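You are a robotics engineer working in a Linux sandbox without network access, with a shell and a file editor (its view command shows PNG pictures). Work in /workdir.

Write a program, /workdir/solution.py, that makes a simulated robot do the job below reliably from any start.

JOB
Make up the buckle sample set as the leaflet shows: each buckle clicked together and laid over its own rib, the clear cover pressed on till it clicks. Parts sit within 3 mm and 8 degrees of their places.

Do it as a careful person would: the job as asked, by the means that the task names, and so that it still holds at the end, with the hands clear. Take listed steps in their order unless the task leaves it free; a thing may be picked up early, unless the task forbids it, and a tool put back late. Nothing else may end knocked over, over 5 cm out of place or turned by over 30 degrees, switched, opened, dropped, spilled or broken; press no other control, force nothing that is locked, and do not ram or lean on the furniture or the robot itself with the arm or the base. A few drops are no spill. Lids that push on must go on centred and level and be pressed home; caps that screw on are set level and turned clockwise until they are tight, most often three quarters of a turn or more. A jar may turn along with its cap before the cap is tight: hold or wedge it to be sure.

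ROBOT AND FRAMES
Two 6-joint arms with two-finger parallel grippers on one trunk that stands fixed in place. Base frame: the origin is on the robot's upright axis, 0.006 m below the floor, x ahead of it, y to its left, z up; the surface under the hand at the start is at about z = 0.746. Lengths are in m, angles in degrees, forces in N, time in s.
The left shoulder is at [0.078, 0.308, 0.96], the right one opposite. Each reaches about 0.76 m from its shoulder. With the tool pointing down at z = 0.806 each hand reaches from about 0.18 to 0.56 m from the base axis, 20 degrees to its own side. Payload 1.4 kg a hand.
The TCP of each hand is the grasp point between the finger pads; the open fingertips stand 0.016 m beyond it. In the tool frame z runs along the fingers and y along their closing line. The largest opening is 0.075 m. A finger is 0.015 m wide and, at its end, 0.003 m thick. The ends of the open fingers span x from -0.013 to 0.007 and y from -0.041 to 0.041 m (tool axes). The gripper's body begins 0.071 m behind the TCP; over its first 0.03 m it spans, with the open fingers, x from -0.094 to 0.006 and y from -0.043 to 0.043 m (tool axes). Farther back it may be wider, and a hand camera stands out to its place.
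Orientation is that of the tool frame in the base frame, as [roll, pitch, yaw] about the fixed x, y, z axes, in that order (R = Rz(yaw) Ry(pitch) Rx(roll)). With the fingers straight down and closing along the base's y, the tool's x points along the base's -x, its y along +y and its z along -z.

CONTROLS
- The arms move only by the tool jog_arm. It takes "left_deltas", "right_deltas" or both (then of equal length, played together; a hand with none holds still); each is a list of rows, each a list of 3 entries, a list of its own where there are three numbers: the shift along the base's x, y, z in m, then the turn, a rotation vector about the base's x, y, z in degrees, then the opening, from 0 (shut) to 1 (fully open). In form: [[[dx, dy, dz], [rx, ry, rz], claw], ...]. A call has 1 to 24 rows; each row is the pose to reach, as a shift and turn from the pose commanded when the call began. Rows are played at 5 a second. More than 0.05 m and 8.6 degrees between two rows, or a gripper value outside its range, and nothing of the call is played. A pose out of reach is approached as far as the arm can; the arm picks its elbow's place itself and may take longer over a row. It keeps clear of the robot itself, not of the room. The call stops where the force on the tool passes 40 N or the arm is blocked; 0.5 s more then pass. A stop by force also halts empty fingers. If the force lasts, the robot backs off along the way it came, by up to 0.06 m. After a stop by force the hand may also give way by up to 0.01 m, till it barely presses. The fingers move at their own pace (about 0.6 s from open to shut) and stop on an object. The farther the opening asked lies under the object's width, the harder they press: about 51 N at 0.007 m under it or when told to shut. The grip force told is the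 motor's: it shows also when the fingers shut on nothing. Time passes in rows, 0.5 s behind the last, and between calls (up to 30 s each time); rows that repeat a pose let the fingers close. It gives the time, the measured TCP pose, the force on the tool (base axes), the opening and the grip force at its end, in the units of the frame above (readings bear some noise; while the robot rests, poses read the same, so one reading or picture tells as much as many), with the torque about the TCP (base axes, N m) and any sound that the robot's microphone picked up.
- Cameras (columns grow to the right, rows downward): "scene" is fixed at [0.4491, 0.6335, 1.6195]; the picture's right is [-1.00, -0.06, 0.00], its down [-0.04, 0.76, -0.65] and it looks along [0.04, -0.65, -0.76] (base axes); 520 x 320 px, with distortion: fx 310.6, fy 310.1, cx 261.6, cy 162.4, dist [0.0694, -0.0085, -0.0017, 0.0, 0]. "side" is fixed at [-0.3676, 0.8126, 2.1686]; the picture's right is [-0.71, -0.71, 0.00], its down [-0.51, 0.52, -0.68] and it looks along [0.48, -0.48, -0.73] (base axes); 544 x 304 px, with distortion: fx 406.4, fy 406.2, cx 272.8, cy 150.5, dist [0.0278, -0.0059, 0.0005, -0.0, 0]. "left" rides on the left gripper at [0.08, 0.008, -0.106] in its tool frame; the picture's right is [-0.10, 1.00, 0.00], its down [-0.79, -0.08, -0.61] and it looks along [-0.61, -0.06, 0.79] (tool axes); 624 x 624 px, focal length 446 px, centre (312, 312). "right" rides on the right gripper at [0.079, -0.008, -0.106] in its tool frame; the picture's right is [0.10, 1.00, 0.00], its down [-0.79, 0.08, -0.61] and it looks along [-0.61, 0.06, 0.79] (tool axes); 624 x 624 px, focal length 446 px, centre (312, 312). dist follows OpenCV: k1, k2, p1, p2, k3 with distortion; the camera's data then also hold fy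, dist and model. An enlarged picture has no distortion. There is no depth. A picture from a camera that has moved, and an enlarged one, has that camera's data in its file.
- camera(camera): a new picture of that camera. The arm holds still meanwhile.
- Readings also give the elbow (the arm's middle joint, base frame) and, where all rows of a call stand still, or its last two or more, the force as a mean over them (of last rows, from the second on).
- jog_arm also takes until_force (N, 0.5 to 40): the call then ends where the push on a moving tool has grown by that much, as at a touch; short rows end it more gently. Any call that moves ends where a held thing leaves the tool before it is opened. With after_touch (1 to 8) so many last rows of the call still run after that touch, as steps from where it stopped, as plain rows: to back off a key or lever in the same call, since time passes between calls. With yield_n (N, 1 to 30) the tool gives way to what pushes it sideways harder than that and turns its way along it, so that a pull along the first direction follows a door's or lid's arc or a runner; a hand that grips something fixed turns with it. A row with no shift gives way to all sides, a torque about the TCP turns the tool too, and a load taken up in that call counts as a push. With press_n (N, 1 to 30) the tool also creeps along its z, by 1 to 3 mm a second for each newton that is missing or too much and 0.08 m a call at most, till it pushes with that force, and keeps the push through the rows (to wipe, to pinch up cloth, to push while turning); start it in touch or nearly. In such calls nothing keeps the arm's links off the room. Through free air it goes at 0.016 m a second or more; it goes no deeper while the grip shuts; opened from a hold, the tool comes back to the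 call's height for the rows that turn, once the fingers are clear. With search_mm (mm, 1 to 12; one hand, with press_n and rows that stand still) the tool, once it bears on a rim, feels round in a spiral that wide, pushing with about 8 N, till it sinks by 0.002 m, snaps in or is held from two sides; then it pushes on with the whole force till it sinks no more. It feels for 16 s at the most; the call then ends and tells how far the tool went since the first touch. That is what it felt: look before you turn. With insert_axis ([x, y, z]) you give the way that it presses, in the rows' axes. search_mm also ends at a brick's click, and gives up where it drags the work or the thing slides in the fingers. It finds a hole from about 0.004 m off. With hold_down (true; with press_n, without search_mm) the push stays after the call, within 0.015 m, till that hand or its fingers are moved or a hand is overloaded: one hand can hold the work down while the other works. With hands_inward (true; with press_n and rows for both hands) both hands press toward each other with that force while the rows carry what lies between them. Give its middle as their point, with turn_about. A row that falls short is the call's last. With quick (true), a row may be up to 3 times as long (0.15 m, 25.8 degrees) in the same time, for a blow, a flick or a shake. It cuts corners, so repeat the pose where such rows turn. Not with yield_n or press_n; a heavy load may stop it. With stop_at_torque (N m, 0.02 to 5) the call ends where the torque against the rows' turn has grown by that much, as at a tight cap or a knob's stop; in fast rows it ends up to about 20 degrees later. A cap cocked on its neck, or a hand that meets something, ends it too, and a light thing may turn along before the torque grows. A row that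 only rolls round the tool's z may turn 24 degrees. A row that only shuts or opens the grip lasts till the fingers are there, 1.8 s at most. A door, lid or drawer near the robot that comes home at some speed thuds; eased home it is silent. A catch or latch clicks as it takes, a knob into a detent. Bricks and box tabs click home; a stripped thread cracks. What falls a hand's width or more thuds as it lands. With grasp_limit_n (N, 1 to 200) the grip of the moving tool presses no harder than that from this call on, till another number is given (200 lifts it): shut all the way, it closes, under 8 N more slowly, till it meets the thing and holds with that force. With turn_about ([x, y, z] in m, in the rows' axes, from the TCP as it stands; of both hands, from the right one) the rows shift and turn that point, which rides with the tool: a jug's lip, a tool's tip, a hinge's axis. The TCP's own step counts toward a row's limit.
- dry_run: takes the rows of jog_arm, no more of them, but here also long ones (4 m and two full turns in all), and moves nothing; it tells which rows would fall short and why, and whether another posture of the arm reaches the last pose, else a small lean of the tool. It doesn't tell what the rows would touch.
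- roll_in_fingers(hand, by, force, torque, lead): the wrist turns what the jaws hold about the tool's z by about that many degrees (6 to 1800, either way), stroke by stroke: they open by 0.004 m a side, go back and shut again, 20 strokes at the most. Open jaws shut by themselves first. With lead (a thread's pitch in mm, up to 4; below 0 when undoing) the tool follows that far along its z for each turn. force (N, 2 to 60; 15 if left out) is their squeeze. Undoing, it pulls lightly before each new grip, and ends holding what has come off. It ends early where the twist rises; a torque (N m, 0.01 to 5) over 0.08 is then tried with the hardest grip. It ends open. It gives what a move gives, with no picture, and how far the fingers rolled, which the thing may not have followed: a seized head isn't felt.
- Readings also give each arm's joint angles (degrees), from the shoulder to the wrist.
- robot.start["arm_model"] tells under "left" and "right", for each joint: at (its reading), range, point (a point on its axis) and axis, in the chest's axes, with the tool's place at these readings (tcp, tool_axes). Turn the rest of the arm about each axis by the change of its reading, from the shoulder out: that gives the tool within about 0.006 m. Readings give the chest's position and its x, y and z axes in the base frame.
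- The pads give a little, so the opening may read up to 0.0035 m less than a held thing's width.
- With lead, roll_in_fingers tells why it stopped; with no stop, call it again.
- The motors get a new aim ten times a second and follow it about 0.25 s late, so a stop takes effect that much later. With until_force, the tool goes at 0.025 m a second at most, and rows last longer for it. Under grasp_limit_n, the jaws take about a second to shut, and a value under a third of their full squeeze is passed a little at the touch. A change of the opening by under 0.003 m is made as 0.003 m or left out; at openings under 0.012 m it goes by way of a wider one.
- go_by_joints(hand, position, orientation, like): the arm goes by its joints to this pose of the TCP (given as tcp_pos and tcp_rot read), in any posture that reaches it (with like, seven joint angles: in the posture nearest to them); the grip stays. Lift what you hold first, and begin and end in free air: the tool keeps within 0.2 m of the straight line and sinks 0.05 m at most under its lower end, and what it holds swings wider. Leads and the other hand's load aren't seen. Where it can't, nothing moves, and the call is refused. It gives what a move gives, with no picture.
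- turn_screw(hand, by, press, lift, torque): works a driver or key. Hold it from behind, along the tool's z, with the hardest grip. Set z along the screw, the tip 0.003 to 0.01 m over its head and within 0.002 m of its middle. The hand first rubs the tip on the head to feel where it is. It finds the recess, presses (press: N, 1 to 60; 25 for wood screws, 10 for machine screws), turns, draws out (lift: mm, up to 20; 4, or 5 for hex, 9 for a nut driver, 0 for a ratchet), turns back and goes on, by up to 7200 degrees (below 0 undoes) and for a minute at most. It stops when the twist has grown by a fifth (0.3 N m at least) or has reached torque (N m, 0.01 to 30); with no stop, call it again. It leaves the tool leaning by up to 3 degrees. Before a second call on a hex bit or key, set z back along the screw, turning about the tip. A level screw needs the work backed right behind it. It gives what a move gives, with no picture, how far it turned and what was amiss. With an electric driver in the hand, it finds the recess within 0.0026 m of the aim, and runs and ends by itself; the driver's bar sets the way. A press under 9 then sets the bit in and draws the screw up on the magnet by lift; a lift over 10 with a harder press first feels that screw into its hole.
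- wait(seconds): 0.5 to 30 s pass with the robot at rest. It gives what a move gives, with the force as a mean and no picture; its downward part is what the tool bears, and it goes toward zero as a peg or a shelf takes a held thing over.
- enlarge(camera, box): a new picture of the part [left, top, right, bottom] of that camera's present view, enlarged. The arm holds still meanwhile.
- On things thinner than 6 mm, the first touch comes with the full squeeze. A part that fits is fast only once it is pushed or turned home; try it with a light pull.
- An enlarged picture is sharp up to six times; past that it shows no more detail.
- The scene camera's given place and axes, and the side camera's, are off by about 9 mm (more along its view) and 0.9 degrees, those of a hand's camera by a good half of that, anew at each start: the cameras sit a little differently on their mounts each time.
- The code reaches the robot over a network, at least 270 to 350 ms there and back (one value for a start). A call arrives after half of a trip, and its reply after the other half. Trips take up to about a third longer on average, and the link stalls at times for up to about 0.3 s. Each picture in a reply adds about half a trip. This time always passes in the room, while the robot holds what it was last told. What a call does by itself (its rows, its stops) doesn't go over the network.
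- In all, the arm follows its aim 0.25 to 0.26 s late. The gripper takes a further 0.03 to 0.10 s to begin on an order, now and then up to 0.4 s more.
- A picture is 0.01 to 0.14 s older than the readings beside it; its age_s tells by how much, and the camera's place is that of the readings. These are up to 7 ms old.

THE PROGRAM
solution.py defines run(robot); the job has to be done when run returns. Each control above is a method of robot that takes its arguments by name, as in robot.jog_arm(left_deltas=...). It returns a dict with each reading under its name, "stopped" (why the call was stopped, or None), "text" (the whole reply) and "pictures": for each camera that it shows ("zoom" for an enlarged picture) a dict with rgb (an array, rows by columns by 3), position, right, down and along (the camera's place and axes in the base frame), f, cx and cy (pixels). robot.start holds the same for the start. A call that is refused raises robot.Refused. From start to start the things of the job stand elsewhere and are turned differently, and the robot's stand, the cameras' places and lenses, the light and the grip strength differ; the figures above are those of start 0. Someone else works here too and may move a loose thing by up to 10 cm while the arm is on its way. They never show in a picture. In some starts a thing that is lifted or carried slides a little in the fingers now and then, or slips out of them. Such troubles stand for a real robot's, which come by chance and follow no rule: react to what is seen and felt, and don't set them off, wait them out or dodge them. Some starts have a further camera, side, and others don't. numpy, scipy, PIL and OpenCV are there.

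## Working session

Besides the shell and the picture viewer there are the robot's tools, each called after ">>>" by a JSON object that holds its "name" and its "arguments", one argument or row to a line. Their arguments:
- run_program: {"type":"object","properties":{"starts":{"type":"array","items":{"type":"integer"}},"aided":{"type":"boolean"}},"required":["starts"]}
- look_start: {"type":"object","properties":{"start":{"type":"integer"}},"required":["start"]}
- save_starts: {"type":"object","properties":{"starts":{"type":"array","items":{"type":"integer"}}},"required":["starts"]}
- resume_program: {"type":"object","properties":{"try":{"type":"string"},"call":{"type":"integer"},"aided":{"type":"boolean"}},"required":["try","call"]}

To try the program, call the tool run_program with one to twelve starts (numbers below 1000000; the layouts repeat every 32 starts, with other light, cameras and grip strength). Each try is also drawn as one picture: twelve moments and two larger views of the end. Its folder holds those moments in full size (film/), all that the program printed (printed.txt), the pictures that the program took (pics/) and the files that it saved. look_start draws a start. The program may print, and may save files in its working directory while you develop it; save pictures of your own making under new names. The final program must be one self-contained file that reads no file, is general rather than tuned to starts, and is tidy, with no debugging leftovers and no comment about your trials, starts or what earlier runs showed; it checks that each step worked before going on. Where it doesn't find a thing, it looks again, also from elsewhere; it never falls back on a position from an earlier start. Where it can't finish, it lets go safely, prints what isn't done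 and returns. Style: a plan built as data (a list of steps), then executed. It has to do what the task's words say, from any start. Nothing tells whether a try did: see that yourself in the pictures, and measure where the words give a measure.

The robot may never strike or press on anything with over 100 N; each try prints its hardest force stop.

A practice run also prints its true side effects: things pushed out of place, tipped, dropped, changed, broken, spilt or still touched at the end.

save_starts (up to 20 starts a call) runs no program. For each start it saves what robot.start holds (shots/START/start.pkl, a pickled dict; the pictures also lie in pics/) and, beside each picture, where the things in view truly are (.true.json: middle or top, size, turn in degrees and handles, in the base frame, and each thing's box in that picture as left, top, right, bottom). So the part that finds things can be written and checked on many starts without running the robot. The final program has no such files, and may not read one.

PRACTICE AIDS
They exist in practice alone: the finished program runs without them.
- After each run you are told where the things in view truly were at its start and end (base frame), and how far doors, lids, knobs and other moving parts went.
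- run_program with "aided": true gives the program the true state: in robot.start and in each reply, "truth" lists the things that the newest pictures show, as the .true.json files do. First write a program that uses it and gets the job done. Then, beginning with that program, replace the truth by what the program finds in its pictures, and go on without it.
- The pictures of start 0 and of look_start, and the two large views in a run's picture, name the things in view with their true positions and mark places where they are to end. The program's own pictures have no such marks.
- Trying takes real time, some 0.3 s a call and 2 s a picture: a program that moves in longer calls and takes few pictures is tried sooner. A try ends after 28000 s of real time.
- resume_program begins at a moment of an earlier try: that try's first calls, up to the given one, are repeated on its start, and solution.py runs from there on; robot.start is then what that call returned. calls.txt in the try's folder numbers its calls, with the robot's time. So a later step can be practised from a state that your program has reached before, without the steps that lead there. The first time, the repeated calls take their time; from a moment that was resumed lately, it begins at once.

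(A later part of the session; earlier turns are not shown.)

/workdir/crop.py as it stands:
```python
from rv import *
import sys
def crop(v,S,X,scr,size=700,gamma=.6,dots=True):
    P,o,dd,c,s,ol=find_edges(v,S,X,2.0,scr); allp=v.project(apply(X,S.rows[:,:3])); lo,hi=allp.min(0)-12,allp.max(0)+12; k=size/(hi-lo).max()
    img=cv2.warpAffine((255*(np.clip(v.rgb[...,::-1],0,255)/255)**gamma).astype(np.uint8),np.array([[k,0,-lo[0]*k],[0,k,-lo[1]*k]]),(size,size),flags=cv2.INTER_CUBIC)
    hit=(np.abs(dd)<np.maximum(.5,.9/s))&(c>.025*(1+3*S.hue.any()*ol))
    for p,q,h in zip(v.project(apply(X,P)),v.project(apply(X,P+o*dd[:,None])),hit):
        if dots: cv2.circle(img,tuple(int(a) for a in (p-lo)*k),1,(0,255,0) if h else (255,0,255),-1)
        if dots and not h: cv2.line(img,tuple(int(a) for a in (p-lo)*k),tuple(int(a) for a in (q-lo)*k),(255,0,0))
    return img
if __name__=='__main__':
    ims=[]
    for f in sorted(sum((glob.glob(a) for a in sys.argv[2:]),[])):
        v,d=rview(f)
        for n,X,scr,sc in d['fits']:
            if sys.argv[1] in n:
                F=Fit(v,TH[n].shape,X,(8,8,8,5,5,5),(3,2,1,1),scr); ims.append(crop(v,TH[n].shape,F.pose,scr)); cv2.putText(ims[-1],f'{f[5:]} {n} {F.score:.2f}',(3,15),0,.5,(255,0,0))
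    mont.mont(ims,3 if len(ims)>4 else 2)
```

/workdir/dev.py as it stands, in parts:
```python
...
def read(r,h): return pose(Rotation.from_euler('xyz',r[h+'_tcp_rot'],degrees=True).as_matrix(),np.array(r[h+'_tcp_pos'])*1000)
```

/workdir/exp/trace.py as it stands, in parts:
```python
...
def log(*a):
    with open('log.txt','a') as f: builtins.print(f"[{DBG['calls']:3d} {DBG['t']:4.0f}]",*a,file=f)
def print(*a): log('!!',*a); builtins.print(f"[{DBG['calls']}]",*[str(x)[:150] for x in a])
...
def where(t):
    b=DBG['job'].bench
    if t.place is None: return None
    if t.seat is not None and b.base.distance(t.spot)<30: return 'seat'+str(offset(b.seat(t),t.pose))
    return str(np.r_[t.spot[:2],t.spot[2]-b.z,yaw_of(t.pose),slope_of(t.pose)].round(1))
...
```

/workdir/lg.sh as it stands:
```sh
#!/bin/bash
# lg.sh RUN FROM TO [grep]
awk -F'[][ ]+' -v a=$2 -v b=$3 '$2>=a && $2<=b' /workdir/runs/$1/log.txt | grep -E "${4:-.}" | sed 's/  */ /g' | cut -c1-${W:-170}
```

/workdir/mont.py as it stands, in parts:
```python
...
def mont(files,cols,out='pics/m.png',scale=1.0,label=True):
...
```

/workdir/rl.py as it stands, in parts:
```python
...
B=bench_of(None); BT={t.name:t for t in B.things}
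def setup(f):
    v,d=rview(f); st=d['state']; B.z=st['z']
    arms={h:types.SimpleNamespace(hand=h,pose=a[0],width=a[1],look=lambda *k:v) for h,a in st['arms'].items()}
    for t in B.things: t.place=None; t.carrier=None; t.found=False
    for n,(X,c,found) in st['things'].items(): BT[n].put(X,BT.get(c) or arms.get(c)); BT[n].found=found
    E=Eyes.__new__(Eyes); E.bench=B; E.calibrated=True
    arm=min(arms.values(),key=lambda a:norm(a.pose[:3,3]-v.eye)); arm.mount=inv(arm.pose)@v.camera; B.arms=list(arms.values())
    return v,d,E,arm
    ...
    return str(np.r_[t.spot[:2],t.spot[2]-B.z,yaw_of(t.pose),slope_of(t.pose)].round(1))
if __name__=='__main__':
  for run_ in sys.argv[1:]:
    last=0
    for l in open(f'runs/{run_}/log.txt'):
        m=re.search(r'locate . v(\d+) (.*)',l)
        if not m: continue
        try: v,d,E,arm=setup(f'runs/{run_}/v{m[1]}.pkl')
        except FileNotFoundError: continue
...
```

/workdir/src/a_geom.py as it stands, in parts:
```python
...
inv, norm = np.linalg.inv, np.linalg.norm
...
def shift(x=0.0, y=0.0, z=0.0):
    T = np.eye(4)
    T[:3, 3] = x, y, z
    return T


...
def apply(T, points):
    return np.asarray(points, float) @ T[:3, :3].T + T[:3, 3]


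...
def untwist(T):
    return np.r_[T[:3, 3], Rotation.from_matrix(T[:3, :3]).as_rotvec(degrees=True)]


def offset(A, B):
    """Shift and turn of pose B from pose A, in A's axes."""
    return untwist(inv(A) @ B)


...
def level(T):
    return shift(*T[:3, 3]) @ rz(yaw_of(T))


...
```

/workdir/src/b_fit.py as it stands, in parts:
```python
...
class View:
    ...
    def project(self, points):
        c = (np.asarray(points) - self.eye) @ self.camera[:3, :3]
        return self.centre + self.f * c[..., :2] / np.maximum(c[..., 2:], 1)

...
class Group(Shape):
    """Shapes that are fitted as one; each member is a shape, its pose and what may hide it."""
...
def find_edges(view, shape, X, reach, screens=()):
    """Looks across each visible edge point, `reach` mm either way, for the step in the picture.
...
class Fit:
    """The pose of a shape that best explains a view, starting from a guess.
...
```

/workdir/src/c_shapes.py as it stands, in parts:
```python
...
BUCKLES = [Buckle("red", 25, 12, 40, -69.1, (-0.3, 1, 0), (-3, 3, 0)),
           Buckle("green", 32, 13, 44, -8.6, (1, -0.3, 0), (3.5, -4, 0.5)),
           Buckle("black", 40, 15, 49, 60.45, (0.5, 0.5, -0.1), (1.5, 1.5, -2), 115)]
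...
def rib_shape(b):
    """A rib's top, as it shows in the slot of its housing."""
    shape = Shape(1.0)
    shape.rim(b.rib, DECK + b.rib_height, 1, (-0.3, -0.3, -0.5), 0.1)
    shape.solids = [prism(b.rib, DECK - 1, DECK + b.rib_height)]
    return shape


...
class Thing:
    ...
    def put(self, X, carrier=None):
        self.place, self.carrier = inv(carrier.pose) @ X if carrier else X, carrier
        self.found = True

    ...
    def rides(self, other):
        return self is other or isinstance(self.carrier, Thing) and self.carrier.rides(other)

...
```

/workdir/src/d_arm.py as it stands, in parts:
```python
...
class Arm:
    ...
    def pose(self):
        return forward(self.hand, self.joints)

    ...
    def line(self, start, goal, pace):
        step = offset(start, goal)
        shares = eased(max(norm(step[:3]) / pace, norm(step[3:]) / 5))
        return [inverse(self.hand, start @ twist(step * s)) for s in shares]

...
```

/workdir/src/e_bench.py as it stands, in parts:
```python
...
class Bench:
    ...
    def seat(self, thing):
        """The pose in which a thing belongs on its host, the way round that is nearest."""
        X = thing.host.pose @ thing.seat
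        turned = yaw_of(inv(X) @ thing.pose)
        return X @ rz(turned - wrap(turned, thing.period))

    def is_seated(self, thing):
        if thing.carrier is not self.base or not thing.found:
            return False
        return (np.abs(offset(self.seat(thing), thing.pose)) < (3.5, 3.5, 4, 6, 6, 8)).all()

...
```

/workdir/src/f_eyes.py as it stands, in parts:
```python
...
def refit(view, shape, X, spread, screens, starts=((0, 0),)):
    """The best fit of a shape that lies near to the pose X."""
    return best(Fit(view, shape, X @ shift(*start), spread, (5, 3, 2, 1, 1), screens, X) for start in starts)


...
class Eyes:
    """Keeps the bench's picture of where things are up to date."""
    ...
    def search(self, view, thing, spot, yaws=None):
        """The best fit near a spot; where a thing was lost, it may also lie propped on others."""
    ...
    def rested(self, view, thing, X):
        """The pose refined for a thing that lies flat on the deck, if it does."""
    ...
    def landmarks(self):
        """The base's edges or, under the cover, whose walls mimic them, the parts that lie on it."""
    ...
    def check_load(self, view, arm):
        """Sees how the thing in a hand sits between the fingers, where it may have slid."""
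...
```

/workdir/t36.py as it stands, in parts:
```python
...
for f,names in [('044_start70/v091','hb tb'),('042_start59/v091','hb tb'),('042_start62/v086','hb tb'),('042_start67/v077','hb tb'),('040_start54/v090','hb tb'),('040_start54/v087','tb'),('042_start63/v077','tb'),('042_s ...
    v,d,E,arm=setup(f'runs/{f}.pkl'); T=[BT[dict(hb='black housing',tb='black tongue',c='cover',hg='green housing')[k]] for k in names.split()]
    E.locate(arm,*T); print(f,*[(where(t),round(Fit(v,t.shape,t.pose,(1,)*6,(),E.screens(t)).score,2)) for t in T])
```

```bash
cd /workdir && cat > t39.py <<'E'
# seated-housing watch views: offsets under variants
from rl import *
import collections
def cases(pat):
    for run_ in sorted(glob.glob(pat)):
        L=open(f'{run_}/log.txt').read().split('\n')
        for i,l in enumerate(L[:-1]):
            m=re.search(r'watch v(\d+) \S+ (\w+ housing)',l)
            if m and 'locate' in L[i+1] and os.path.exists(f'{run_}/v{m[1]}.pkl'): yield f'{run_}/v{m[1]}.pkl',m[2]
import os
extra=[(f'runs/046_start90/v{n:03d}.pkl','green housing') for n in (48,49,50,56,57,58)]
def lm_housings(self):
    bench, base = self.bench, self.bench.base
    laid = {t: inv(base.pose) @ t.pose for t in bench.parts if t.found and t.rides(base)}
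    def but(thing): return [(t.shape.solids, X) for t, X in laid.items() if t is not thing]
    ribs = [(rib_shape(b), np.eye(4), but(t)) for b, t in bench.housings.items() if bench.is_seated(t)]
    hs=[(t.shape,laid[t],[(base.shape.solids[2:], np.eye(4)),*but(t)]) for b, t in bench.housings.items() if bench.is_seated(t)]
    return Group([(base.shape, np.eye(4), but(base)), *ribs,*hs], base.shape.hue)
def cb(E,view,lm,zs,centre):
    bench,base=B,B.base
    shape, screens = lm(E), [(t.shape.solids, t.pose) for t in map(bench.load, bench.arms) if t]
    X, spread = level(base.pose), (15, 15, zs, 0.8, 0.8, 4)
    X[2, 3] = np.clip(X[2, 3], bench.z - centre, bench.z + centre)
    fit = refit(view, shape, X, spread, screens, itertools.product((0, -6, 6), repeat=2))
    base.put(fit.pose); return fit
V=dict(now=(Eyes.landmarks,12,3),hous=(lm_housings,12,3),z=(Eyes.landmarks,1,0),both=(lm_housings,1,0))
if __name__=='__main__':
  R=collections.defaultdict(list)
  for f,n in list(cases(sys.argv[1]))+extra:
    row=[]
    for k,a in V.items():
        v,d,E,arm=setup(f); fit=cb(E,v,*a); E.check_load(v,arm); o=offset(B.seat(BT[n]),BT[n].pose); R[n,k].append(np.r_[o,B.base.pose[2,3]-B.z,fit.score]); row.append(o[:3].round(1))
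    if np.abs(row).max()>1.8: print(f[5:],n,*row)
  for k,r in R.items(): r=np.array(r); print(k,len(r),'mean',r.mean(0).round(2),'sd',r.std(0).round(2))
E
time python3 t39.py 'runs/04[4-6]*'
```

```text
044_start58/v063.pkl red housing [ 0.4 -2.8  4.4] [ 0.4 -2.8  4.4] [ 0.1 -1.3  2.5] [ 0.1 -1.3  2.5]
044_start58/v072.pkl green housing [ 0.2 -0.4  1.4] [2.  0.  0.8] [-2.6 -2.1  4.1] [ 2.1 -1.3  2.8]
044_start58/v085.pkl black housing [-0.   0.1  2.4] [-0.   0.1  2.4] [-1.4 -2.1  5.7] [ 0.1 -1.1  2.9]
044_start71/v031.pkl red housing [-0.3  0.3  2. ] [-0.3  0.3  2. ] [-1.1  5.  -2.3] [-1.1  5.  -2.3]
044_start71/v039.pkl green housing [ 0.2 -0.5  1.9] [ 0.1 -0.3  1.5] [ 3.2  2.1 -1.4] [-0.1  1.  -0.1]
044_start71/v047.pkl black housing [ 0.5 -0.5  2.3] [ 0.5 -0.5  2.3] [1.1 0.7 0.4] [0.3 0.2 1.9]
044_start72/v052.pkl black housing [ 1.3 -0.3  2. ] [1.4 0.1 1.7] [ 1.3 -0.4  2.2] [ 1.4 -0.1  1.8]
044_start73/v040.pkl red housing [-0.1  0.   2. ] [-0.1  0.   2. ] [-0.2  0.2  1.7] [-0.2  0.2  1.7]
044_start73/v047.pkl green housing [-0.2 -0.5  1.8] [-0.3 -0.3  1.5] [ 0.7 -1.5  3.4] [-0.2 -0.6  2.1]
044_start73/v057.pkl black housing [-0.7 -1.5  4.9] [ 0.1 -0.2  2.7] [-0.8 -1.6  5.1] [ 0.2 -1.4  3.5]
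044_start74/v039.pkl green housing [ 0.3 -0.3  1.5] [ 0.3 -0.3  1.5] [ 0.5 -0.5  1.9] [ 0.4 -0.4  1.7]
044_start74/v046.pkl black housing [0.  0.1 2. ] [0.1 0.  2. ] [-0.8 -1.4  4.2] [ 0.1 -0.5  2.2]
044_start75/v037.pkl green housing [-0.4 -0.2  1.9] [-0.2 -0.2  1.6] [-0.3 -0.3  2. ] [-0.1 -0.2  1.7]
044_start75/v043.pkl black housing [ 0.2 -0.1  1.9] [ 0.3 -0.   1.8] [ 0.2 -0.7  2.2] [ 0.3 -0.3  1.9]
044_start76/v053.pkl black housing [0.3 0.1 2.1] [0.5 0.1 1.9] [0.3 0.1 2.1] [0.5 0.1 1.9]
045_start79/v078.pkl black housing [ 1.3 -0.   2. ] [1.3 0.  1.8] [ 1.3 -0.   2. ] [ 1.3 -0.   1.9]
045_start80/v057.pkl black housing [0.7 0.2 2.2] [0.8 0.3 2. ] [0.7 0.1 2.3] [0.8 0.2 2.1]
045_start82/v054.pkl black housing [ 0.8 -0.1  1.9] [1.1 0.3 1.3] [ 0.8 -0.1  1.9] [1.1 0.1 1.3]
045_start83/v050.pkl red housing [ 0.7 -0.1  1.3] [ 0.7 -0.1  1.3] [ 1.1 -0.8  2.7] [ 1.1 -0.8  2.7]
045_start83/v065.pkl black housing [ 0.2 -0.2  1.8] [ 0.3 -0.1  1.7] [ 0.2 -0.4  1.9] [ 0.3 -0.3  1.8]
045_start85/v038.pkl red housing [0.1 0.3 1. ] [0.1 0.3 1. ] [ 0.5 -0.   1.9] [ 0.5 -0.   1.9]
045_start85/v053.pkl black housing [ 0.3 -0.1  2. ] [ 0.3 -0.   1.8] [ 0.3 -0.3  2.1] [ 0.4 -0.2  1.9]
045_start86/v042.pkl red housing [0.5 0.6 0.6] [0.5 0.6 0.6] [ 0.9 -0.6  2.1] [ 0.9 -0.6  2.1]
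045_start86/v054.pkl black housing [ 0.3 -0.4  1.9] [ 0.3 -0.4  1.8] [ 0.3 -0.4  1.9] [ 0.3 -0.4  1.8]
045_start87/v050.pkl green housing [ 1.  -0.1  0.9] [0.7 0.  0.7] [ 2.  -1.   2.1] [ 0.9 -0.1  1. ]
046_start58/v064.pkl red housing [-0.5 -0.   0.9] [-0.5 -0.   0.9] [-0.2 -1.5  2.8] [-0.2 -1.5  2.8]
046_start58/v074.pkl green housing [ 0.1 -0.4  1.1] [ 0.7 -0.6  1.1] [ 1.5 -2.4  3.9] [ 1.  -1.8  3. ]
046_start58/v094.pkl black housing [-0.1 -0.   2. ] [ 0.  -0.   1.9] [-1.3 -1.9  5. ] [ 0.2 -0.9  2.3]
046_start78/v053.pkl black housing [ 0.2 -0.2  1.8] [0.4 0.1 1.4] [ 0.2 -0.7  2.1] [ 0.4 -0.5  1.7]
046_start88/v033.pkl red housing [-0.1  0.4  2.2] [-0.1  0.4  2.2] [-0.2  0.3  1.8] [-0.2  0.3  1.8]
046_start88/v047.pkl black housing [ 0.2 -0.4  2. ] [ 0.3 -0.   1.6] [-0.5 -1.6  3.9] [ 0.4 -0.8  2.1]
046_start89/v054.pkl black housing [ 1.1 -0.   2.5] [1.2 0.  2.1] [ 1.1 -0.1  2.6] [ 1.3 -0.   2.2]
046_start91/v111.pkl black housing [ 0.9 -0.1  1.9] [1.1 0.  1.5] [ 0.9 -0.3  2. ] [ 1.1 -0.3  1.7]
046_start92/v047.pkl black housing [1.3 0.1 1.5] [1.4 0.1 1.4] [ 0.8 -1.   3.2] [ 1.4 -0.2  1.6]
046_start94/v051.pkl black housing [0.  0.1 2.2] [0.1 0.1 2. ] [-0.2 -0.7  2.9] [ 0.2 -0.3  2.1]
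046_start95/v043.pkl black housing [0.4 0.1 1.9] [0.4 0.  1.8] [ 0.4 -0.2  2. ] [ 0.4 -0.3  2. ]
046_start96/v052.pkl black housing [ 0.6 -0.1  0.9] [ 0.4 -0.1  1.1] [-0.6 -2.3  4.4] [ 0.6 -1.2  1.6]
046_start90/v048.pkl green housing [ 2.7 -2.3  3.8] [ 1.5 -0.   1.1] [0.7 0.1 1.2] [ 1.5 -0.   1.1]
046_start90/v049.pkl green housing [ 3.  -2.8  4.4] [ 1.5 -0.   1.1] [0.4 0.3 1. ] [1.4 0.  1. ]
046_start90/v050.pkl green housing [ 3.2 -3.   4.5] [ 1.5 -0.   1.1] [0.4 0.4 0.8] [1.4 0.1 0.9]
046_start90/v056.pkl green housing [ 3.  -3.3  4.7] [ 1.2 -0.3  1. ] [ 0.4 -0.2  1.3] [ 1.2 -0.4  1.1]
046_start90/v057.pkl green housing [ 2.9 -3.4  4.7] [ 1.2 -0.3  1.1] [-0.   0.1  1. ] [ 1.2 -0.3  1. ]
046_start90/v058.pkl green housing [ 2.9 -3.6  4.9] [ 1.2 -0.4  1.1] [-0.2  0.2  0.9] [ 1.2 -0.2  1. ]
('red housing', 'now') 34 mean [ 0.02  0.24  1.23 -1.31 -0.28 -0.91 -0.67  0.97] sd [0.32 0.57 0.73 0.78 0.48 0.58 1.41 0.04]
('red housing', 'hous') 34 mean [ 0.02  0.24  1.23 -1.31 -0.28 -0.91 -0.67  0.97] sd [0.32 0.57 0.73 0.78 0.48 0.58 1.41 0.04]
('red housing', 'z') 34 mean [-0.03  0.5   0.83 -1.23 -0.26 -0.92 -0.25  0.95] sd [0.43 1.01 1.06 0.72 0.47 0.57 0.52 0.06]
('red housing', 'both') 34 mean [-0.03  0.5   0.83 -1.23 -0.26 -0.92 -0.25  0.95] sd [0.43 1.01 1.06 0.72 0.47 0.57 0.52 0.06]
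('green housing', 'now') 37 mean [ 0.57 -0.74  1.88 -1.36 -0.5   0.03 -0.63  0.97] sd [1.11 1.05 1.2  0.85 0.69 0.34 1.72 0.05]
('green housing', 'hous') 37 mean [ 0.47 -0.23  1.2  -1.21 -0.43  0.19  0.05  0.96] sd [0.6  0.23 0.32 0.86 0.65 0.4  1.17 0.05]
('green housing', 'z') 37 mean [ 0.17 -0.23  1.34 -1.34 -0.52  0.05 -0.1   0.95] sd [0.9  0.75 0.97 0.84 0.66 0.4  0.44 0.07]
('green housing', 'both') 37 mean [ 0.46 -0.27  1.25 -1.21 -0.45  0.16 -0.01  0.95] sd [0.63 0.44 0.58 0.86 0.67 0.47 0.69 0.05]
('black housing', 'now') 32 mean [ 0.54 -0.09  1.92 -1.57 -1.03  0.68  0.57  0.99] sd [0.48 0.33 0.65 0.79 1.18 0.25 1.24 0.02]
('black housing', 'hous') 32 mean [ 0.63  0.04  1.65 -1.48 -1.01  0.73  0.81  0.97] sd [0.47 0.23 0.41 0.83 1.09 0.25 1.27 0.02]
('black housing', 'z') 32 mean [ 0.39 -0.41  2.33 -1.61 -1.    0.67  0.12  0.96] sd [0.74 0.84 1.33 0.8  1.2  0.26 0.26 0.04]
('black housing', 'both') 32 mean [ 0.65 -0.2   1.77 -1.65 -0.86  0.65  0.55  0.97] sd [0.45 0.49 0.52 0.92 1.23 0.29 0.82 0.02]
real	2m39.109s
user	2m37.693s
sys	0m0.174s
```

```bash
cd /workdir && ./lg.sh 044_start58 0 400 'v06[3-9]|v07[0-3]' ; cat > t40.py <<'E'
from t39 import *
def cb_iter(E,v,n):
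    for i in range(n):
        if i==0: fit=cb(E,v,lm_housings,12,3)
        else:
            screens=[(t.shape.solids, t.pose) for t in map(B.load, B.arms) if t]
            fit=Fit(v,lm_housings(E),B.base.pose,(15,15,12,.8,.8,4),(1.5,1,1),screens,level(B.base.pose)); B.base.put(fit.pose)
        for t in filter(B.is_seated,B.housings.values()):
            X=E.rested(v,t,t.pose)
            if i==n-1 and SHOW: print('   ',t.name,offset(t.pose,X).round(1),where(t))
            t.put(X,B.base)
    return fit
SHOW=0
V=dict(now=lambda E,v:cb(E,v,Eyes.landmarks,12,3),h1=lambda E,v:cb_iter(E,v,1),h2=lambda E,v:cb_iter(E,v,2),h4=lambda E,v:cb_iter(E,v,5))
R=collections.defaultdict(list)
for f,n in list(cases(sys.argv[1]))+extra[::3]:
    if 'red' in n: continue
    row=[]
    for k,a in V.items():
        v,d,E,arm=setup(f); fit=a(E,v); E.check_load(v,arm); o=offset(B.seat(BT[n]),BT[n].pose); R[n,k].append(np.r_[o,B.base.pose[2,3]-B.z,fit.score]); row.append(o[:3].round(1))
    if np.abs(row)[:,:2].max()>1: print(f[5:],n,*row)
for k,r in R.items(): r=np.array(r); print(k,len(r),'mean',r.mean(0).round(2),'sd',r.std(0).round(2))
E
time python3 t40.py 'runs/04[4-6]*'
```

```text
[117 265] watch v063 base:0.87/193 red housing:0.99/86 seat[ 0.43 -2.78 4.44 -1.25 -0.36 -1.32] B [ 365.4 0.9 -1.9 -139.5 0.2]
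[121 272] locate l v064 base:0.95/172 red housing:1.00/106 seat[ 1.27 0.21 0. 0. -0. -0.85]
[124 281] locate l v065 green housing:1.00/110 [518.6 340. -0.5 -57.1 0.6]
[127 289] locate l v066 green housing:0.88/196 [518. 340.2 -1.1 -57.2 0.2]
[139 322] locate l v068 green housing:0.89/146 [ 471.1 120.4 0.7 -139.5 0.2]
[145 335] watch v070 base:0.99/185 green housing:1.00/119 seat[ 0.63 8.03 20.19 1.68 -0.2 0.1 ] B [ 364.8 2.8 2.6 -139.4 0.1]
[150 346] watch v071 base:0.99/185 green housing:1.00/121 seat[-0.64 4.9 21.02 0.88 -0.06 -0.27] B [ 364.5 2.6 2.7 -139.4 0.2]
[152 350] watch v072 base:1.00/140 green housing:1.00/99 seat[ 0.21 -0.35 1.45 -1.96 -0.25 -0.34] B [ 361.1 6.2 2.7 -139.4 0.2]
[156 358] locate l v073 base:0.99/228 green housing:0.99/117 seat[ 0.3 0.12 0. 0. -0. 0.01]
044_start58/v072.pkl green housing [ 0.2 -0.4  1.4] [2.  0.  0.8] [1.9 0.1 0.8] [1.9 0.1 0.8]
044_start69/v048.pkl black housing [ 1.1 -0.   1.5] [1.3 0.2 1.1] [1.2 0.2 1.2] [1.2 0.1 1.3]
044_start70/v047.pkl black housing [0.9 0.3 1.7] [1.2 0.7 0.9] [1.2 0.5 1. ] [1.1 0.3 1.4]
044_start72/v052.pkl black housing [ 1.3 -0.3  2. ] [1.4 0.1 1.7] [1.3 0.1 1.8] [ 1.3 -0.   1.9]
044_start73/v057.pkl black housing [-0.7 -1.5  4.9] [ 0.1 -0.2  2.7] [ 0.1 -0.1  2.7] [ 0.1 -0.1  2.7]
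045_start77/v045.pkl black housing [1.  0.4 1.8] [1.2 0.4 1.6] [1.1 0.3 1.7] [0.9 0.3 1.9]
045_start79/v078.pkl black housing [ 1.3 -0.   2. ] [1.3 0.  1.8] [ 1.3 -0.   1.9] [ 1.2 -0.1  2. ]
045_start82/v054.pkl black housing [ 0.8 -0.1  1.9] [1.1 0.3 1.3] [1.  0.1 1.4] [ 1.  -0.1  1.6]
045_start84/v040.pkl green housing [0.9 0.  1. ] [1.6 0.3 0.7] [1.5 0.2 0.7] [1.4 0.2 0.7]
045_start87/v058.pkl black housing [ 1.3 -0.3  1.3] [1.2 0.  1.3] [ 1.2 -0.1  1.4] [ 1.2 -0.2  1.5]
046_start78/v047.pkl green housing [ 1.2 -0.1  1.1] [1.4 0.2 0.8] [1.4 0.2 0.8] [1.3 0.1 0.9]
046_start89/v054.pkl black housing [ 1.1 -0.   2.5] [1.2 0.  2.1] [1.2 0.1 2.2] [1.2 0.1 2.3]
046_start91/v111.pkl black housing [ 0.9 -0.1  1.9] [1.1 0.  1.5] [1.  0.  1.6] [ 0.9 -0.   1.8]
046_start92/v047.pkl black housing [1.3 0.1 1.5] [1.4 0.1 1.4] [1.3 0.  1.5] [ 1.3 -0.   1.6]
046_start95/v087.pkl black housing [1.1 0.2 1.4] [1.2 0.2 1.1] [1.2 0.1 1.2] [1.1 0.1 1.2]
046_start90/v048.pkl green housing [ 2.7 -2.3  3.8] [ 1.5 -0.   1.1] [ 1.4 -0.1  1.2] [ 1.2 -0.1  1.3]
046_start90/v056.pkl green housing [ 3.  -3.3  4.7] [ 1.2 -0.3  1. ] [ 1.1 -0.3  1. ] [ 1.  -0.2  1.1]
('green housing', 'now') 33 mean [ 0.28 -0.44  1.54 -1.42 -0.36  0.01 -0.25  0.97] sd [0.75 0.65 0.77 0.88 0.58 0.33 1.4  0.06]
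('green housing', 'h1') 33 mean [ 0.36 -0.24  1.21 -1.29 -0.3   0.12  0.08  0.96] sd [0.55 0.24 0.33 0.87 0.56 0.36 1.23 0.05]
('green housing', 'h2') 33 mean [ 0.33 -0.21  1.17 -1.26 -0.31  0.1   0.11  0.96] sd [0.54 0.22 0.32 0.88 0.57 0.35 1.24 0.05]
('green housing', 'h4') 33 mean [ 0.29 -0.18  1.16 -1.26 -0.33  0.07  0.12  0.96] sd [0.52 0.23 0.32 0.88 0.58 0.35 1.23 0.06]
('black housing', 'now') 32 mean [ 0.54 -0.09  1.92 -1.57 -1.03  0.68  0.57  0.99] sd [0.48 0.33 0.65 0.79 1.18 0.25 1.24 0.02]
('black housing', 'h1') 32 mean [ 0.63  0.04  1.65 -1.48 -1.01  0.73  0.81  0.97] sd [0.47 0.23 0.41 0.83 1.09 0.25 1.27 0.02]
('black housing', 'h2') 32 mean [ 0.6  -0.    1.71 -1.52 -1.03  0.71  0.78  0.97] sd [0.47 0.23 0.41 0.83 1.09 0.25 1.28 0.03]
('black housing', 'h4') 32 mean [ 0.55 -0.04  1.81 -1.55 -1.08  0.7   0.73  0.97] sd [0.47 0.22 0.4  0.82 1.1  0.25 1.3  0.03]
real	2m32.919s
user	2m31.556s
sys	0m0.151s
```

```bash
cd /workdir && cat > t41.py <<'E'
from t39 import *
ims=[]
for f in sys.argv[1:]:
  for lm in (Eyes.landmarks,lm_housings):
    v,d,E,arm=setup('runs/'+f); fit=cb(E,v,lm,12,3); S=lm(E); X=fit.pose; k=1.5
    scr=[(t.shape.solids, t.pose) for t in map(B.load, B.arms) if t]
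    img=cv2.resize((255*(v.rgb[...,::-1]/255)**1.3).astype(np.uint8),None,fx=k,fy=k,interpolation=cv2.INTER_CUBIC)
    P,o,dd,c,s,ol=find_edges(v,S,X,2.0,scr); hit=(np.abs(dd)<np.maximum(.5,.9/s))&(c>.025*(1+3*S.hue.any()*ol))
    for p,q,h in zip(v.project(apply(X,P)),v.project(apply(X,P+o*dd[:,None])),hit):
        cv2.circle(img,tuple(int(a) for a in (p+.5)*k),1,(0,255,0) if h else (255,0,255),-1)
        if not h: cv2.line(img,tuple(int(a) for a in (p+.5)*k),tuple(int(a) for a in (q+.5)*k),(255,0,0))
    ims.append(img[120:600]); print(f,fit.score,fit.count,untwist(X).round(1))
mont.mont(ims,2)
E
python3 t41.py 044_start58/v072.pkl 045_start84/v040.pkl 046_start90/v050.pkl
```

```text
044_start58/v072.pkl 1.0 140 [ 361.1    6.2  735.9   -0.3    0.1 -139.4]
044_start58/v072.pkl 0.890625 256 [ 362.     7.6  736.5   -1.    -0.  -139.8]
045_start84/v040.pkl 1.0 180 [ 347.1   -0.3  740.7   -0.1    0.2 -139.2]
045_start84/v040.pkl 0.993127147766323 291 [ 347.3    0.3  741.1   -0.4    0.2 -139.4]
046_start90/v050.pkl 0.9574468085106383 94 [ 361.8   -1.8  737.9   -0.1    0.1 -134.5]
046_start90/v050.pkl 0.989010989010989 182 [ 358.3   -1.   741.3   -0.5    0.3 -135. ]
```

View /workdir/pics/m.png

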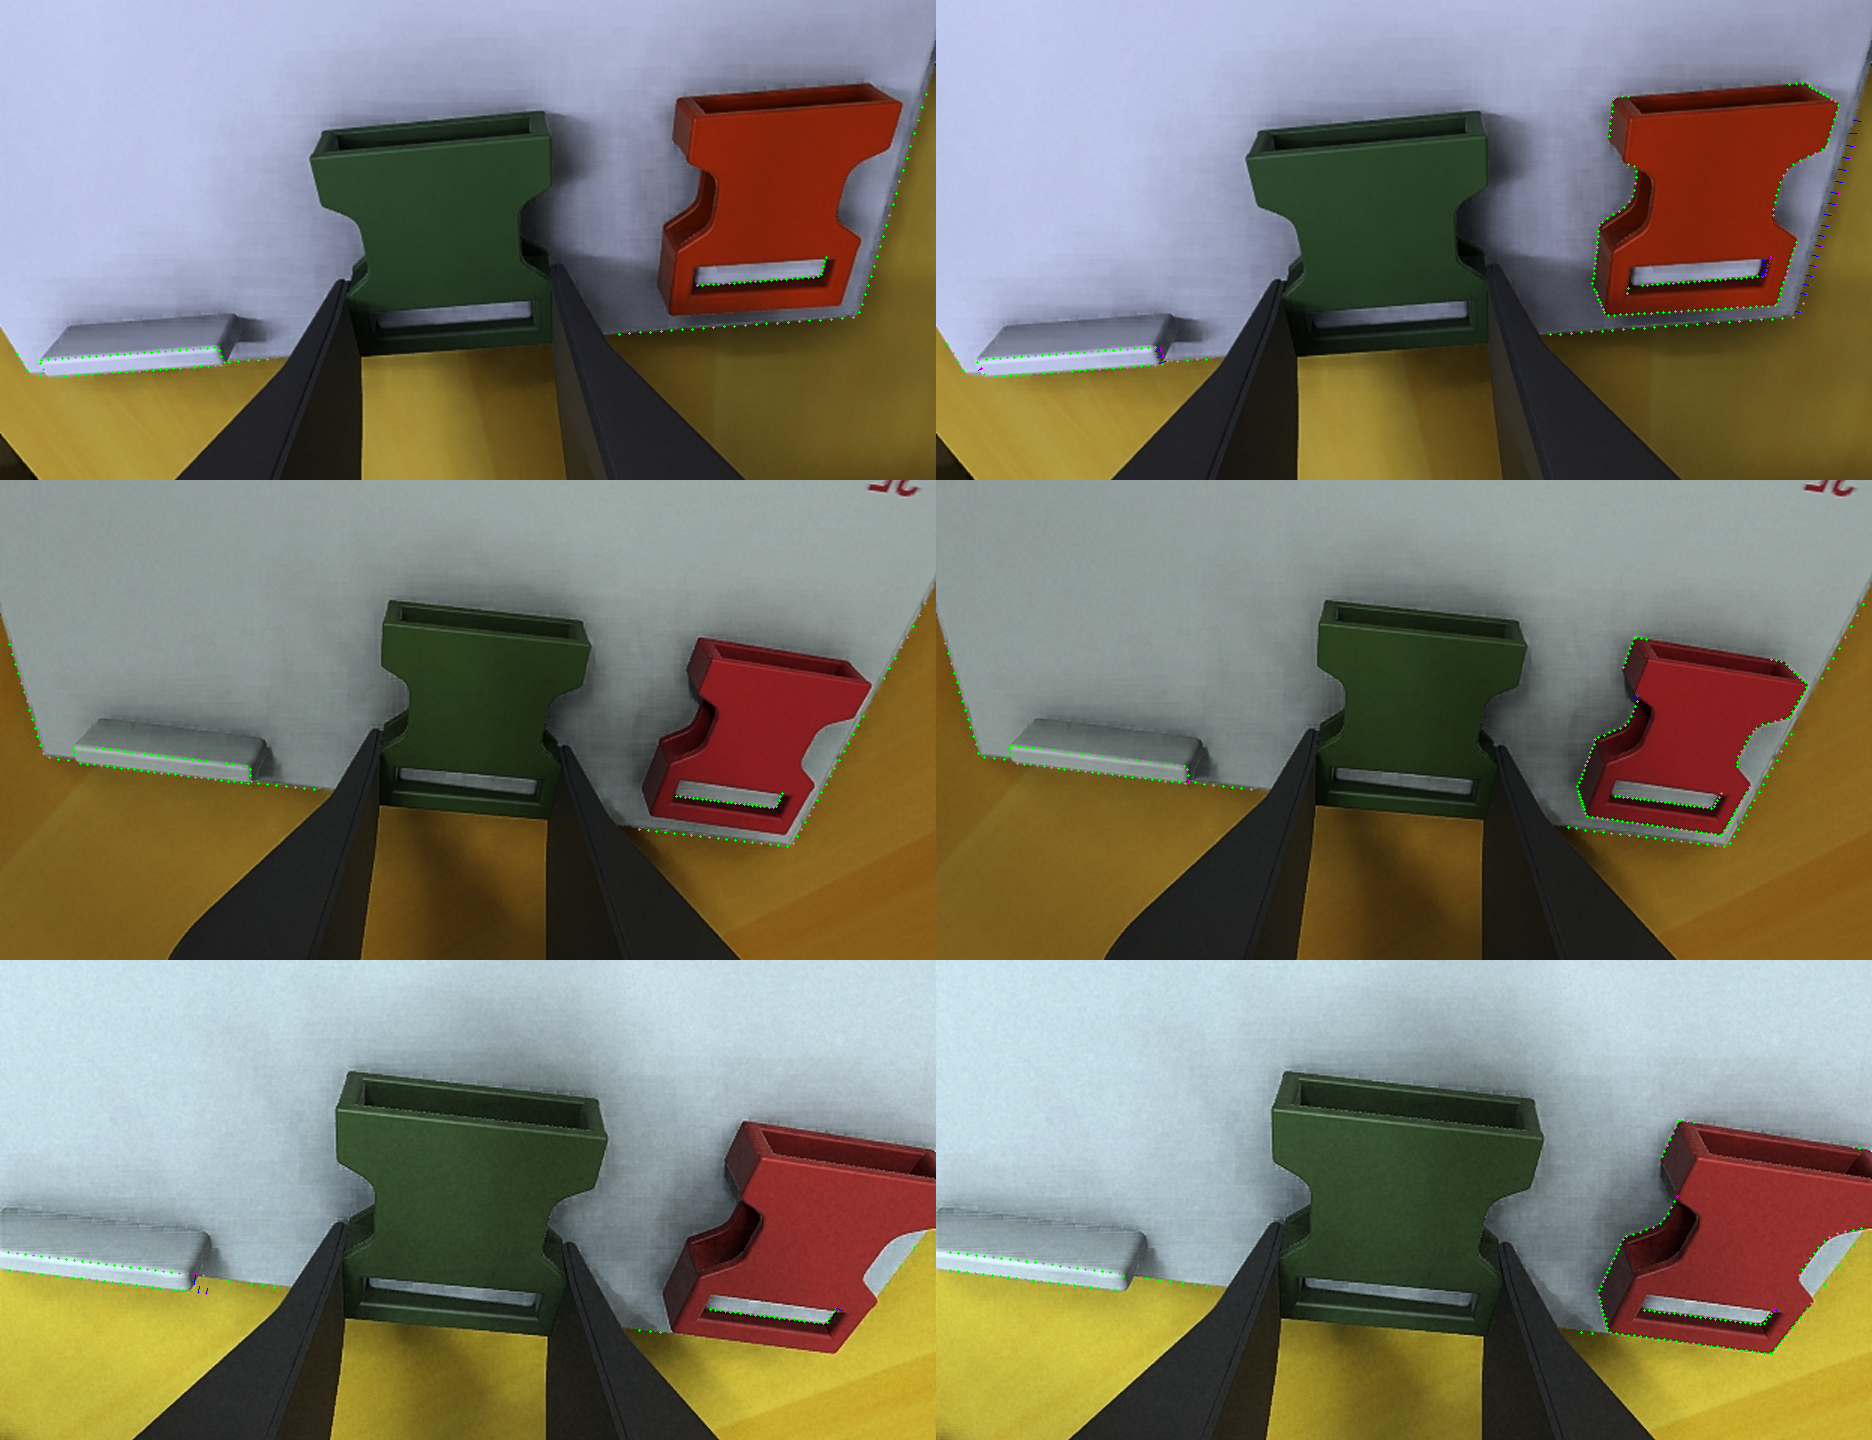

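```bash
cd /workdir && cat > t42.py <<'E'
from t39 import *
def tcases(pat):
    for run_ in sorted(glob.glob(pat)):
        L=open(f'{run_}/log.txt').read().split('\n')
        for i,l in enumerate(L[:-1]):
            m=re.search(r'watch v(\d+) \S+ (\w+ tongue)',l)
            if m and 'locate' in L[i+1] and os.path.exists(f'{run_}/v{m[1]}.pkl'): yield f'{run_}/v{m[1]}.pkl',m[2]
def second(E,v,X,zs):
    screens=[(t.shape.solids, t.pose) for t in map(B.load, B.arms) if t]
    fit=Fit(v,Eyes.landmarks(E),X,(15,15,zs,.8,.8,4),(3,2,1,1),screens,level(X)); B.base.put(fit.pose); return fit
R=collections.defaultdict(list)
for f,n in (list(tcases(sys.argv[1])) if sys.argv[2]=='t' else [c for c in cases(sys.argv[1]) if 'red' not in c[1]]+extra[::3]):
    row=[]
    def note(k,fit):
        t=BT[n]; o=offset(B.seat(t),t.pose)
        if 'tongue' in n: b=next(b for b in BUCKLES if B.tongues[b] is t); o=offset(t.host.pose,t.pose@shift(y=b.prongs)); o[1]=0
        R[n,k].append(np.r_[o,B.base.pose[2,3]-B.z,fit.score]); row.append(o[:3].round(1))
    v,d,E,arm=setup(f); X0=B.base.pose; fit=cb(E,v,Eyes.landmarks,12,3); E.check_load(v,arm); note('now',fit)
    B.base.put(X0); fit=cb(E,v,lm_housings,12,3); note('h',fit); X=fit.pose
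    for zs in (.2,.6): note(zs,second(E,v,X,zs))
    if np.abs(row)[:,:2].max()>1: print(f[5:],n,*row)
for k,r in R.items(): r=np.array(r); print(k,len(r),'mean',r.mean(0).round(2),'sd',r.std(0).round(2))
E
python3 t42.py 'runs/04[4-6]*' t > /tmp/t.txt & python3 t42.py 'runs/04[4-6]*' h; wait; cat /tmp/t.txt
```

```text
044_start58/v072.pkl green housing [ 0.2 -0.4  1.4] [2.  0.  0.8] [-0.2  0.   0.8] [-0.1 -0.1  1. ]
044_start69/v048.pkl black housing [ 1.1 -0.   1.5] [1.3 0.2 1.1] [1.2 0.2 1.3] [1.1 0.2 1.4]
044_start70/v047.pkl black housing [0.9 0.3 1.7] [1.2 0.7 0.9] [0.9 0.5 1.4] [0.9 0.4 1.5]
044_start72/v052.pkl black housing [ 1.3 -0.3  2. ] [1.4 0.1 1.7] [1.4 0.1 1.7] [ 1.3 -0.   1.8]
044_start73/v057.pkl black housing [-0.7 -1.5  4.9] [ 0.1 -0.2  2.7] [ 0.2 -0.1  2.6] [ 0.2 -0.1  2.6]
045_start77/v045.pkl black housing [1.  0.4 1.8] [1.2 0.4 1.6] [1.  0.4 1.9] [1.  0.4 1.9]
045_start79/v078.pkl black housing [ 1.3 -0.   2. ] [1.3 0.  1.8] [1.3 0.1 1.9] [1.3 0.1 1.9]
045_start82/v054.pkl black housing [ 0.8 -0.1  1.9] [1.1 0.3 1.3] [0.8 0.2 1.7] [0.8 0.1 1.8]
045_start84/v040.pkl green housing [0.9 0.  1. ] [1.6 0.3 0.7] [1.  0.2 0.7] [1.  0.1 0.8]
045_start87/v050.pkl green housing [ 1.  -0.1  0.9] [0.7 0.  0.7] [ 1.  -0.1  0.7] [ 1.1 -0.2  0.9]
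045_start87/v058.pkl black housing [ 1.3 -0.3  1.3] [1.2 0.  1.3] [ 1.3 -0.1  1.3] [ 1.3 -0.2  1.3]
046_start78/v047.pkl green housing [ 1.2 -0.1  1.1] [1.4 0.2 0.8] [1.  0.1 0.8] [1.1 0.  0.9]
046_start89/v054.pkl black housing [ 1.1 -0.   2.5] [1.2 0.  2.1] [1.1 0.2 2.4] [1.1 0.1 2.4]
046_start91/v111.pkl black housing [ 0.9 -0.1  1.9] [1.1 0.  1.5] [0.9 0.1 1.7] [0.9 0.  1.8]
046_start92/v047.pkl black housing [1.3 0.1 1.5] [1.4 0.1 1.4] [1.3 0.2 1.5] [1.3 0.2 1.5]
046_start95/v087.pkl black housing [1.1 0.2 1.4] [1.2 0.2 1.1] [1.1 0.2 1.3] [1.1 0.2 1.3]
046_start90/v048.pkl green housing [ 2.7 -2.3  3.8] [ 1.5 -0.   1.1] [0.6 0.2 1.1] [0.6 0.2 1.1]
046_start90/v056.pkl green housing [ 3.  -3.3  4.7] [ 1.2 -0.3  1. ] [0.2 0.  1. ] [0.2 0.  1. ]
('green housing', 'now') 33 mean [ 0.28 -0.44  1.54 -1.42 -0.36  0.01 -0.25  0.97] sd [0.75 0.65 0.77 0.88 0.58 0.33 1.4  0.06]
('green housing', 'h') 33 mean [ 0.36 -0.24  1.21 -1.29 -0.3   0.12  0.08  0.96] sd [0.55 0.24 0.33 0.87 0.56 0.36 1.23 0.05]
('green housing', 0.2) 33 mean [ 0.06 -0.19  1.21 -1.33 -0.4  -0.02  0.07  0.98] sd [0.39 0.21 0.33 0.88 0.54 0.36 1.23 0.05]
('green housing', 0.6) 33 mean [ 0.09 -0.22  1.27 -1.36 -0.38  0.    0.02  0.98] sd [0.39 0.21 0.32 0.88 0.55 0.35 1.22 0.05]
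('black housing', 'now') 32 mean [ 0.54 -0.09  1.92 -1.57 -1.03  0.68  0.57  0.99] sd [0.48 0.33 0.65 0.79 1.18 0.25 1.24 0.02]
('black housing', 'h') 32 mean [ 0.63  0.04  1.65 -1.48 -1.01  0.73  0.81  0.97] sd [0.47 0.23 0.41 0.83 1.09 0.25 1.27 0.02]
('black housing', 0.2) 32 mean [ 0.56  0.09  1.75 -1.49 -1.1   0.72  0.8   0.99] sd [0.44 0.2  0.39 0.8  1.18 0.25 1.27 0.01]
('black housing', 0.6) 32 mean [ 0.56  0.05  1.78 -1.51 -1.08  0.71  0.75  0.99] sd [0.44 0.19 0.39 0.8  1.18 0.25 1.27 0.01]
044_start58/v127.pkl black tongue [-1.1  0.  -1.1] [-1.2  0.  -0.8] [-1.2  0.  -0.8] [-1.2  0.  -0.9]
044_start71/v054.pkl red tongue [ 1.   0.  -0.6] [ 1.2  0.  -0.5] [ 1.1  0.  -0.4] [ 1.1  0.  -0.4]
044_start72/v059.pkl red tongue [-1.1  0.   0.8] [-1.1  0.   0.7] [-1.1  0.   0.8] [-1.1  0.   0.8]
044_start72/v070.pkl green tongue [-1.2  0.   0.6] [-1.   0.   0.5] [-1.4  0.   0.5] [-1.4  0.   0.5]
044_start73/v070.pkl red tongue [ 1.6  0.  -0. ] [1.9 0.  0.2] [1.8 0.  0.3] [1.8 0.  0.2]
045_start80/v065.pkl red tongue [ 0.9  0.  -1.2] [1.2 0.  0.5] [1.6 0.  0.5] [1.5 0.  0.5]
045_start80/v075.pkl green tongue [-1.4  0.  -0.2] [-0.9  0.  -0.2] [-1.4  0.  -0.2] [-1.4  0.  -0.2]
045_start80/v085.pkl black tongue [ 1.5  0.  -2.9] [ 1.   0.  -1.5] [ 0.9  0.  -1.4] [ 1.1  0.  -1.7]
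045_start81/v063.pkl red tongue [ 1.4  0.  -0.8] [ 1.7  0.  -0.6] [ 1.6  0.  -0.5] [ 1.5  0.  -0.6]
045_start81/v075.pkl green tongue [-1.1  0.  -0.6] [-1.1  0.  -0.5] [-1.1  0.  -0.5] [-1.1  0.  -0.5]
045_start82/v077.pkl green tongue [-1.1  0.   0.5] [-0.9  0.   0.5] [-1.1  0.   0.5] [-1.   0.   0.5]
045_start82/v087.pkl black tongue [-1.9  0.  -0.1] [-1.8  0.  -0. ] [-1.9  0.  -0. ] [-1.9  0.  -0. ]
045_start84/v067.pkl green tongue [-2.2  0.   0.1] [-1.9  0.   0.1] [-2.2  0.   0.1] [-2.2  0.   0.1]
045_start84/v078.pkl black tongue [-1.3  0.   0.1] [-1.7  0.   0.8] [-1.7  0.   0.8] [-1.6  0.   0.7]
045_start85/v061.pkl red tongue [ 1.2  0.  -0.6] [ 1.3  0.  -0.5] [ 1.3  0.  -0.4] [ 1.3  0.  -0.4]
045_start87/v078.pkl green tongue [-2.  0.  0.] [-1.4  0.   0.2] [-2.   0.   0.1] [-2.   0.   0.1]
045_start87/v088.pkl black tongue [-1.4  0.  -0.3] [-1.5  0.  -0.1] [-1.5  0.  -0.1] [-1.5  0.  -0.1]
046_start58/v119.pkl green tongue [-1.5  0.  -1.9] [-1.6  0.  -1.4] [-1.7  0.  -1.4] [-1.6  0.  -1.6]
046_start78/v061.pkl red tongue [-1.1  0.  -0.3] [-1.   0.  -0.3] [-1.   0.  -0.2] [-1.1  0.  -0.2]
046_start78/v071.pkl green tongue [-1.1  0.  -0.1] [-1.   0.  -0.1] [-1.1  0.  -0.1] [-1.1  0.  -0.1]
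046_start78/v081.pkl black tongue [-1.6  0.  -0.4] [-1.6  0.  -0.2] [-1.7  0.  -0.2] [-1.6  0.  -0.3]
046_start89/v062.pkl red tongue [ 1.   0.  -0.2] [ 1.2  0.  -0.1] [1.1 0.  0. ] [ 1.1  0.  -0. ]
046_start91/v119.pkl red tongue [ 1.3  0.  -0.8] [ 1.4  0.  -0.7] [ 1.4  0.  -0.6] [ 1.4  0.  -0.7]
046_start92/v055.pkl red tongue [ 0.9  0.  -1.2] [ 1.2  0.  -0.8] [ 1.   0.  -0.8] [ 1.   0.  -0.9]
046_start92/v065.pkl green tongue [ 2.1  0.  -0.3] [ 2.1  0.  -0.2] [ 2.1  0.  -0.2] [ 2.1  0.  -0.3]
046_start92/v075.pkl black tongue [ 2.8  0.  -2.1] [ 2.3  0.  -1. ] [ 2.4  0.  -1.3] [ 2.4  0.  -1.4]
046_start93/v052.pkl red tongue [-1.4  0.  -0.4] [-1.3  0.  -0.4] [-1.4  0.  -0.5] [-1.4  0.  -0.4]
046_start93/v062.pkl green tongue [-2.3  0.  -0. ] [-1.5  0.  -0.1] [-2.3  0.  -0.1] [-2.3  0.  -0.1]
046_start94/v059.pkl red tongue [ 1.1  0.  -0.9] [ 1.3  0.  -0.7] [ 1.2  0.  -0.7] [ 1.2  0.  -0.8]
046_start94/v081.pkl black tongue [ 1.5  0.  -0.8] [ 1.1  0.  -0.7] [ 1.5  0.  -0.8] [ 1.5  0.  -0.8]
046_start95/v052.pkl red tongue [ 2.   0.  -0.9] [ 2.2  0.  -0.6] [ 2.1  0.  -0.6] [ 2.1  0.  -0.7]
046_start95/v145.pkl black tongue [ 1.3  0.  -1. ] [ 1.   0.  -0.4] [ 1.   0.  -0.5] [ 1.1  0.  -0.7]
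('red tongue', 'now') 31 mean [ 0.14  0.   -0.49 -0.51 -0.23 -1.4   2.15  0.97] sd [0.89 0.   0.78 0.34 0.3  0.28 1.23 0.03]
('red tongue', 'h') 31 mean [ 0.35  0.   -0.2  -0.72 -0.36 -1.52  1.71  0.94] sd [0.91 0.   0.74 0.36 0.33 0.29 1.16 0.03]
('red tongue', 0.2) 31 mean [ 0.3   0.   -0.15 -0.76 -0.3  -1.43  1.73  0.97] sd [0.93 0.   0.77 0.38 0.32 0.28 1.16 0.03]
('red tongue', 0.6) 31 mean [ 0.27  0.   -0.22 -0.7  -0.28 -1.42  1.82  0.97] sd [0.92 0.   0.76 0.36 0.32 0.28 1.15 0.03]
('green tongue', 'now') 30 mean [-0.54  0.   -0.01 -0.31 -0.4  -1.92  1.35  0.97] sd [0.93 0.   0.63 0.59 0.37 0.41 0.83 0.04]
('green tongue', 'h') 30 mean [-0.35  0.    0.04 -0.29 -0.23 -1.86  1.33  0.93] sd [0.85 0.   0.55 0.58 0.42 0.41 0.86 0.04]
('green tongue', 0.2) 30 mean [-0.55  0.    0.01 -0.31 -0.4  -1.93  1.33  0.97] sd [0.94 0.   0.55 0.59 0.38 0.4  0.86 0.04]
('green tongue', 0.6) 30 mean [-0.55  0.   -0.   -0.31 -0.4  -1.93  1.34  0.97] sd [0.93 0.   0.59 0.59 0.38 0.4  0.84 0.03]
('black tongue', 'now') 30 mean [ 0.11  0.   -1.05 -0.63  0.04 -2.15  1.51  0.96] sd [1.04 0.   2.   0.88 0.32 0.53 1.16 0.02]
('black tongue', 'h') 30 mean [-0.12  0.   -0.6  -0.83  0.06 -2.1   1.01  0.89] sd [0.96 0.   1.63 0.87 0.35 0.55 1.01 0.07]
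('black tongue', 0.2) 30 mean [-0.08  0.   -0.59 -0.93  0.04 -2.15  1.03  0.97] sd [0.99 0.   1.61 0.9  0.32 0.52 1.02 0.04]
('black tongue', 0.6) 30 mean [-0.04  0.   -0.68 -0.86  0.04 -2.15  1.12  0.97] sd [1.01 0.   1.62 0.9  0.32 0.52 1.03 0.04]
```

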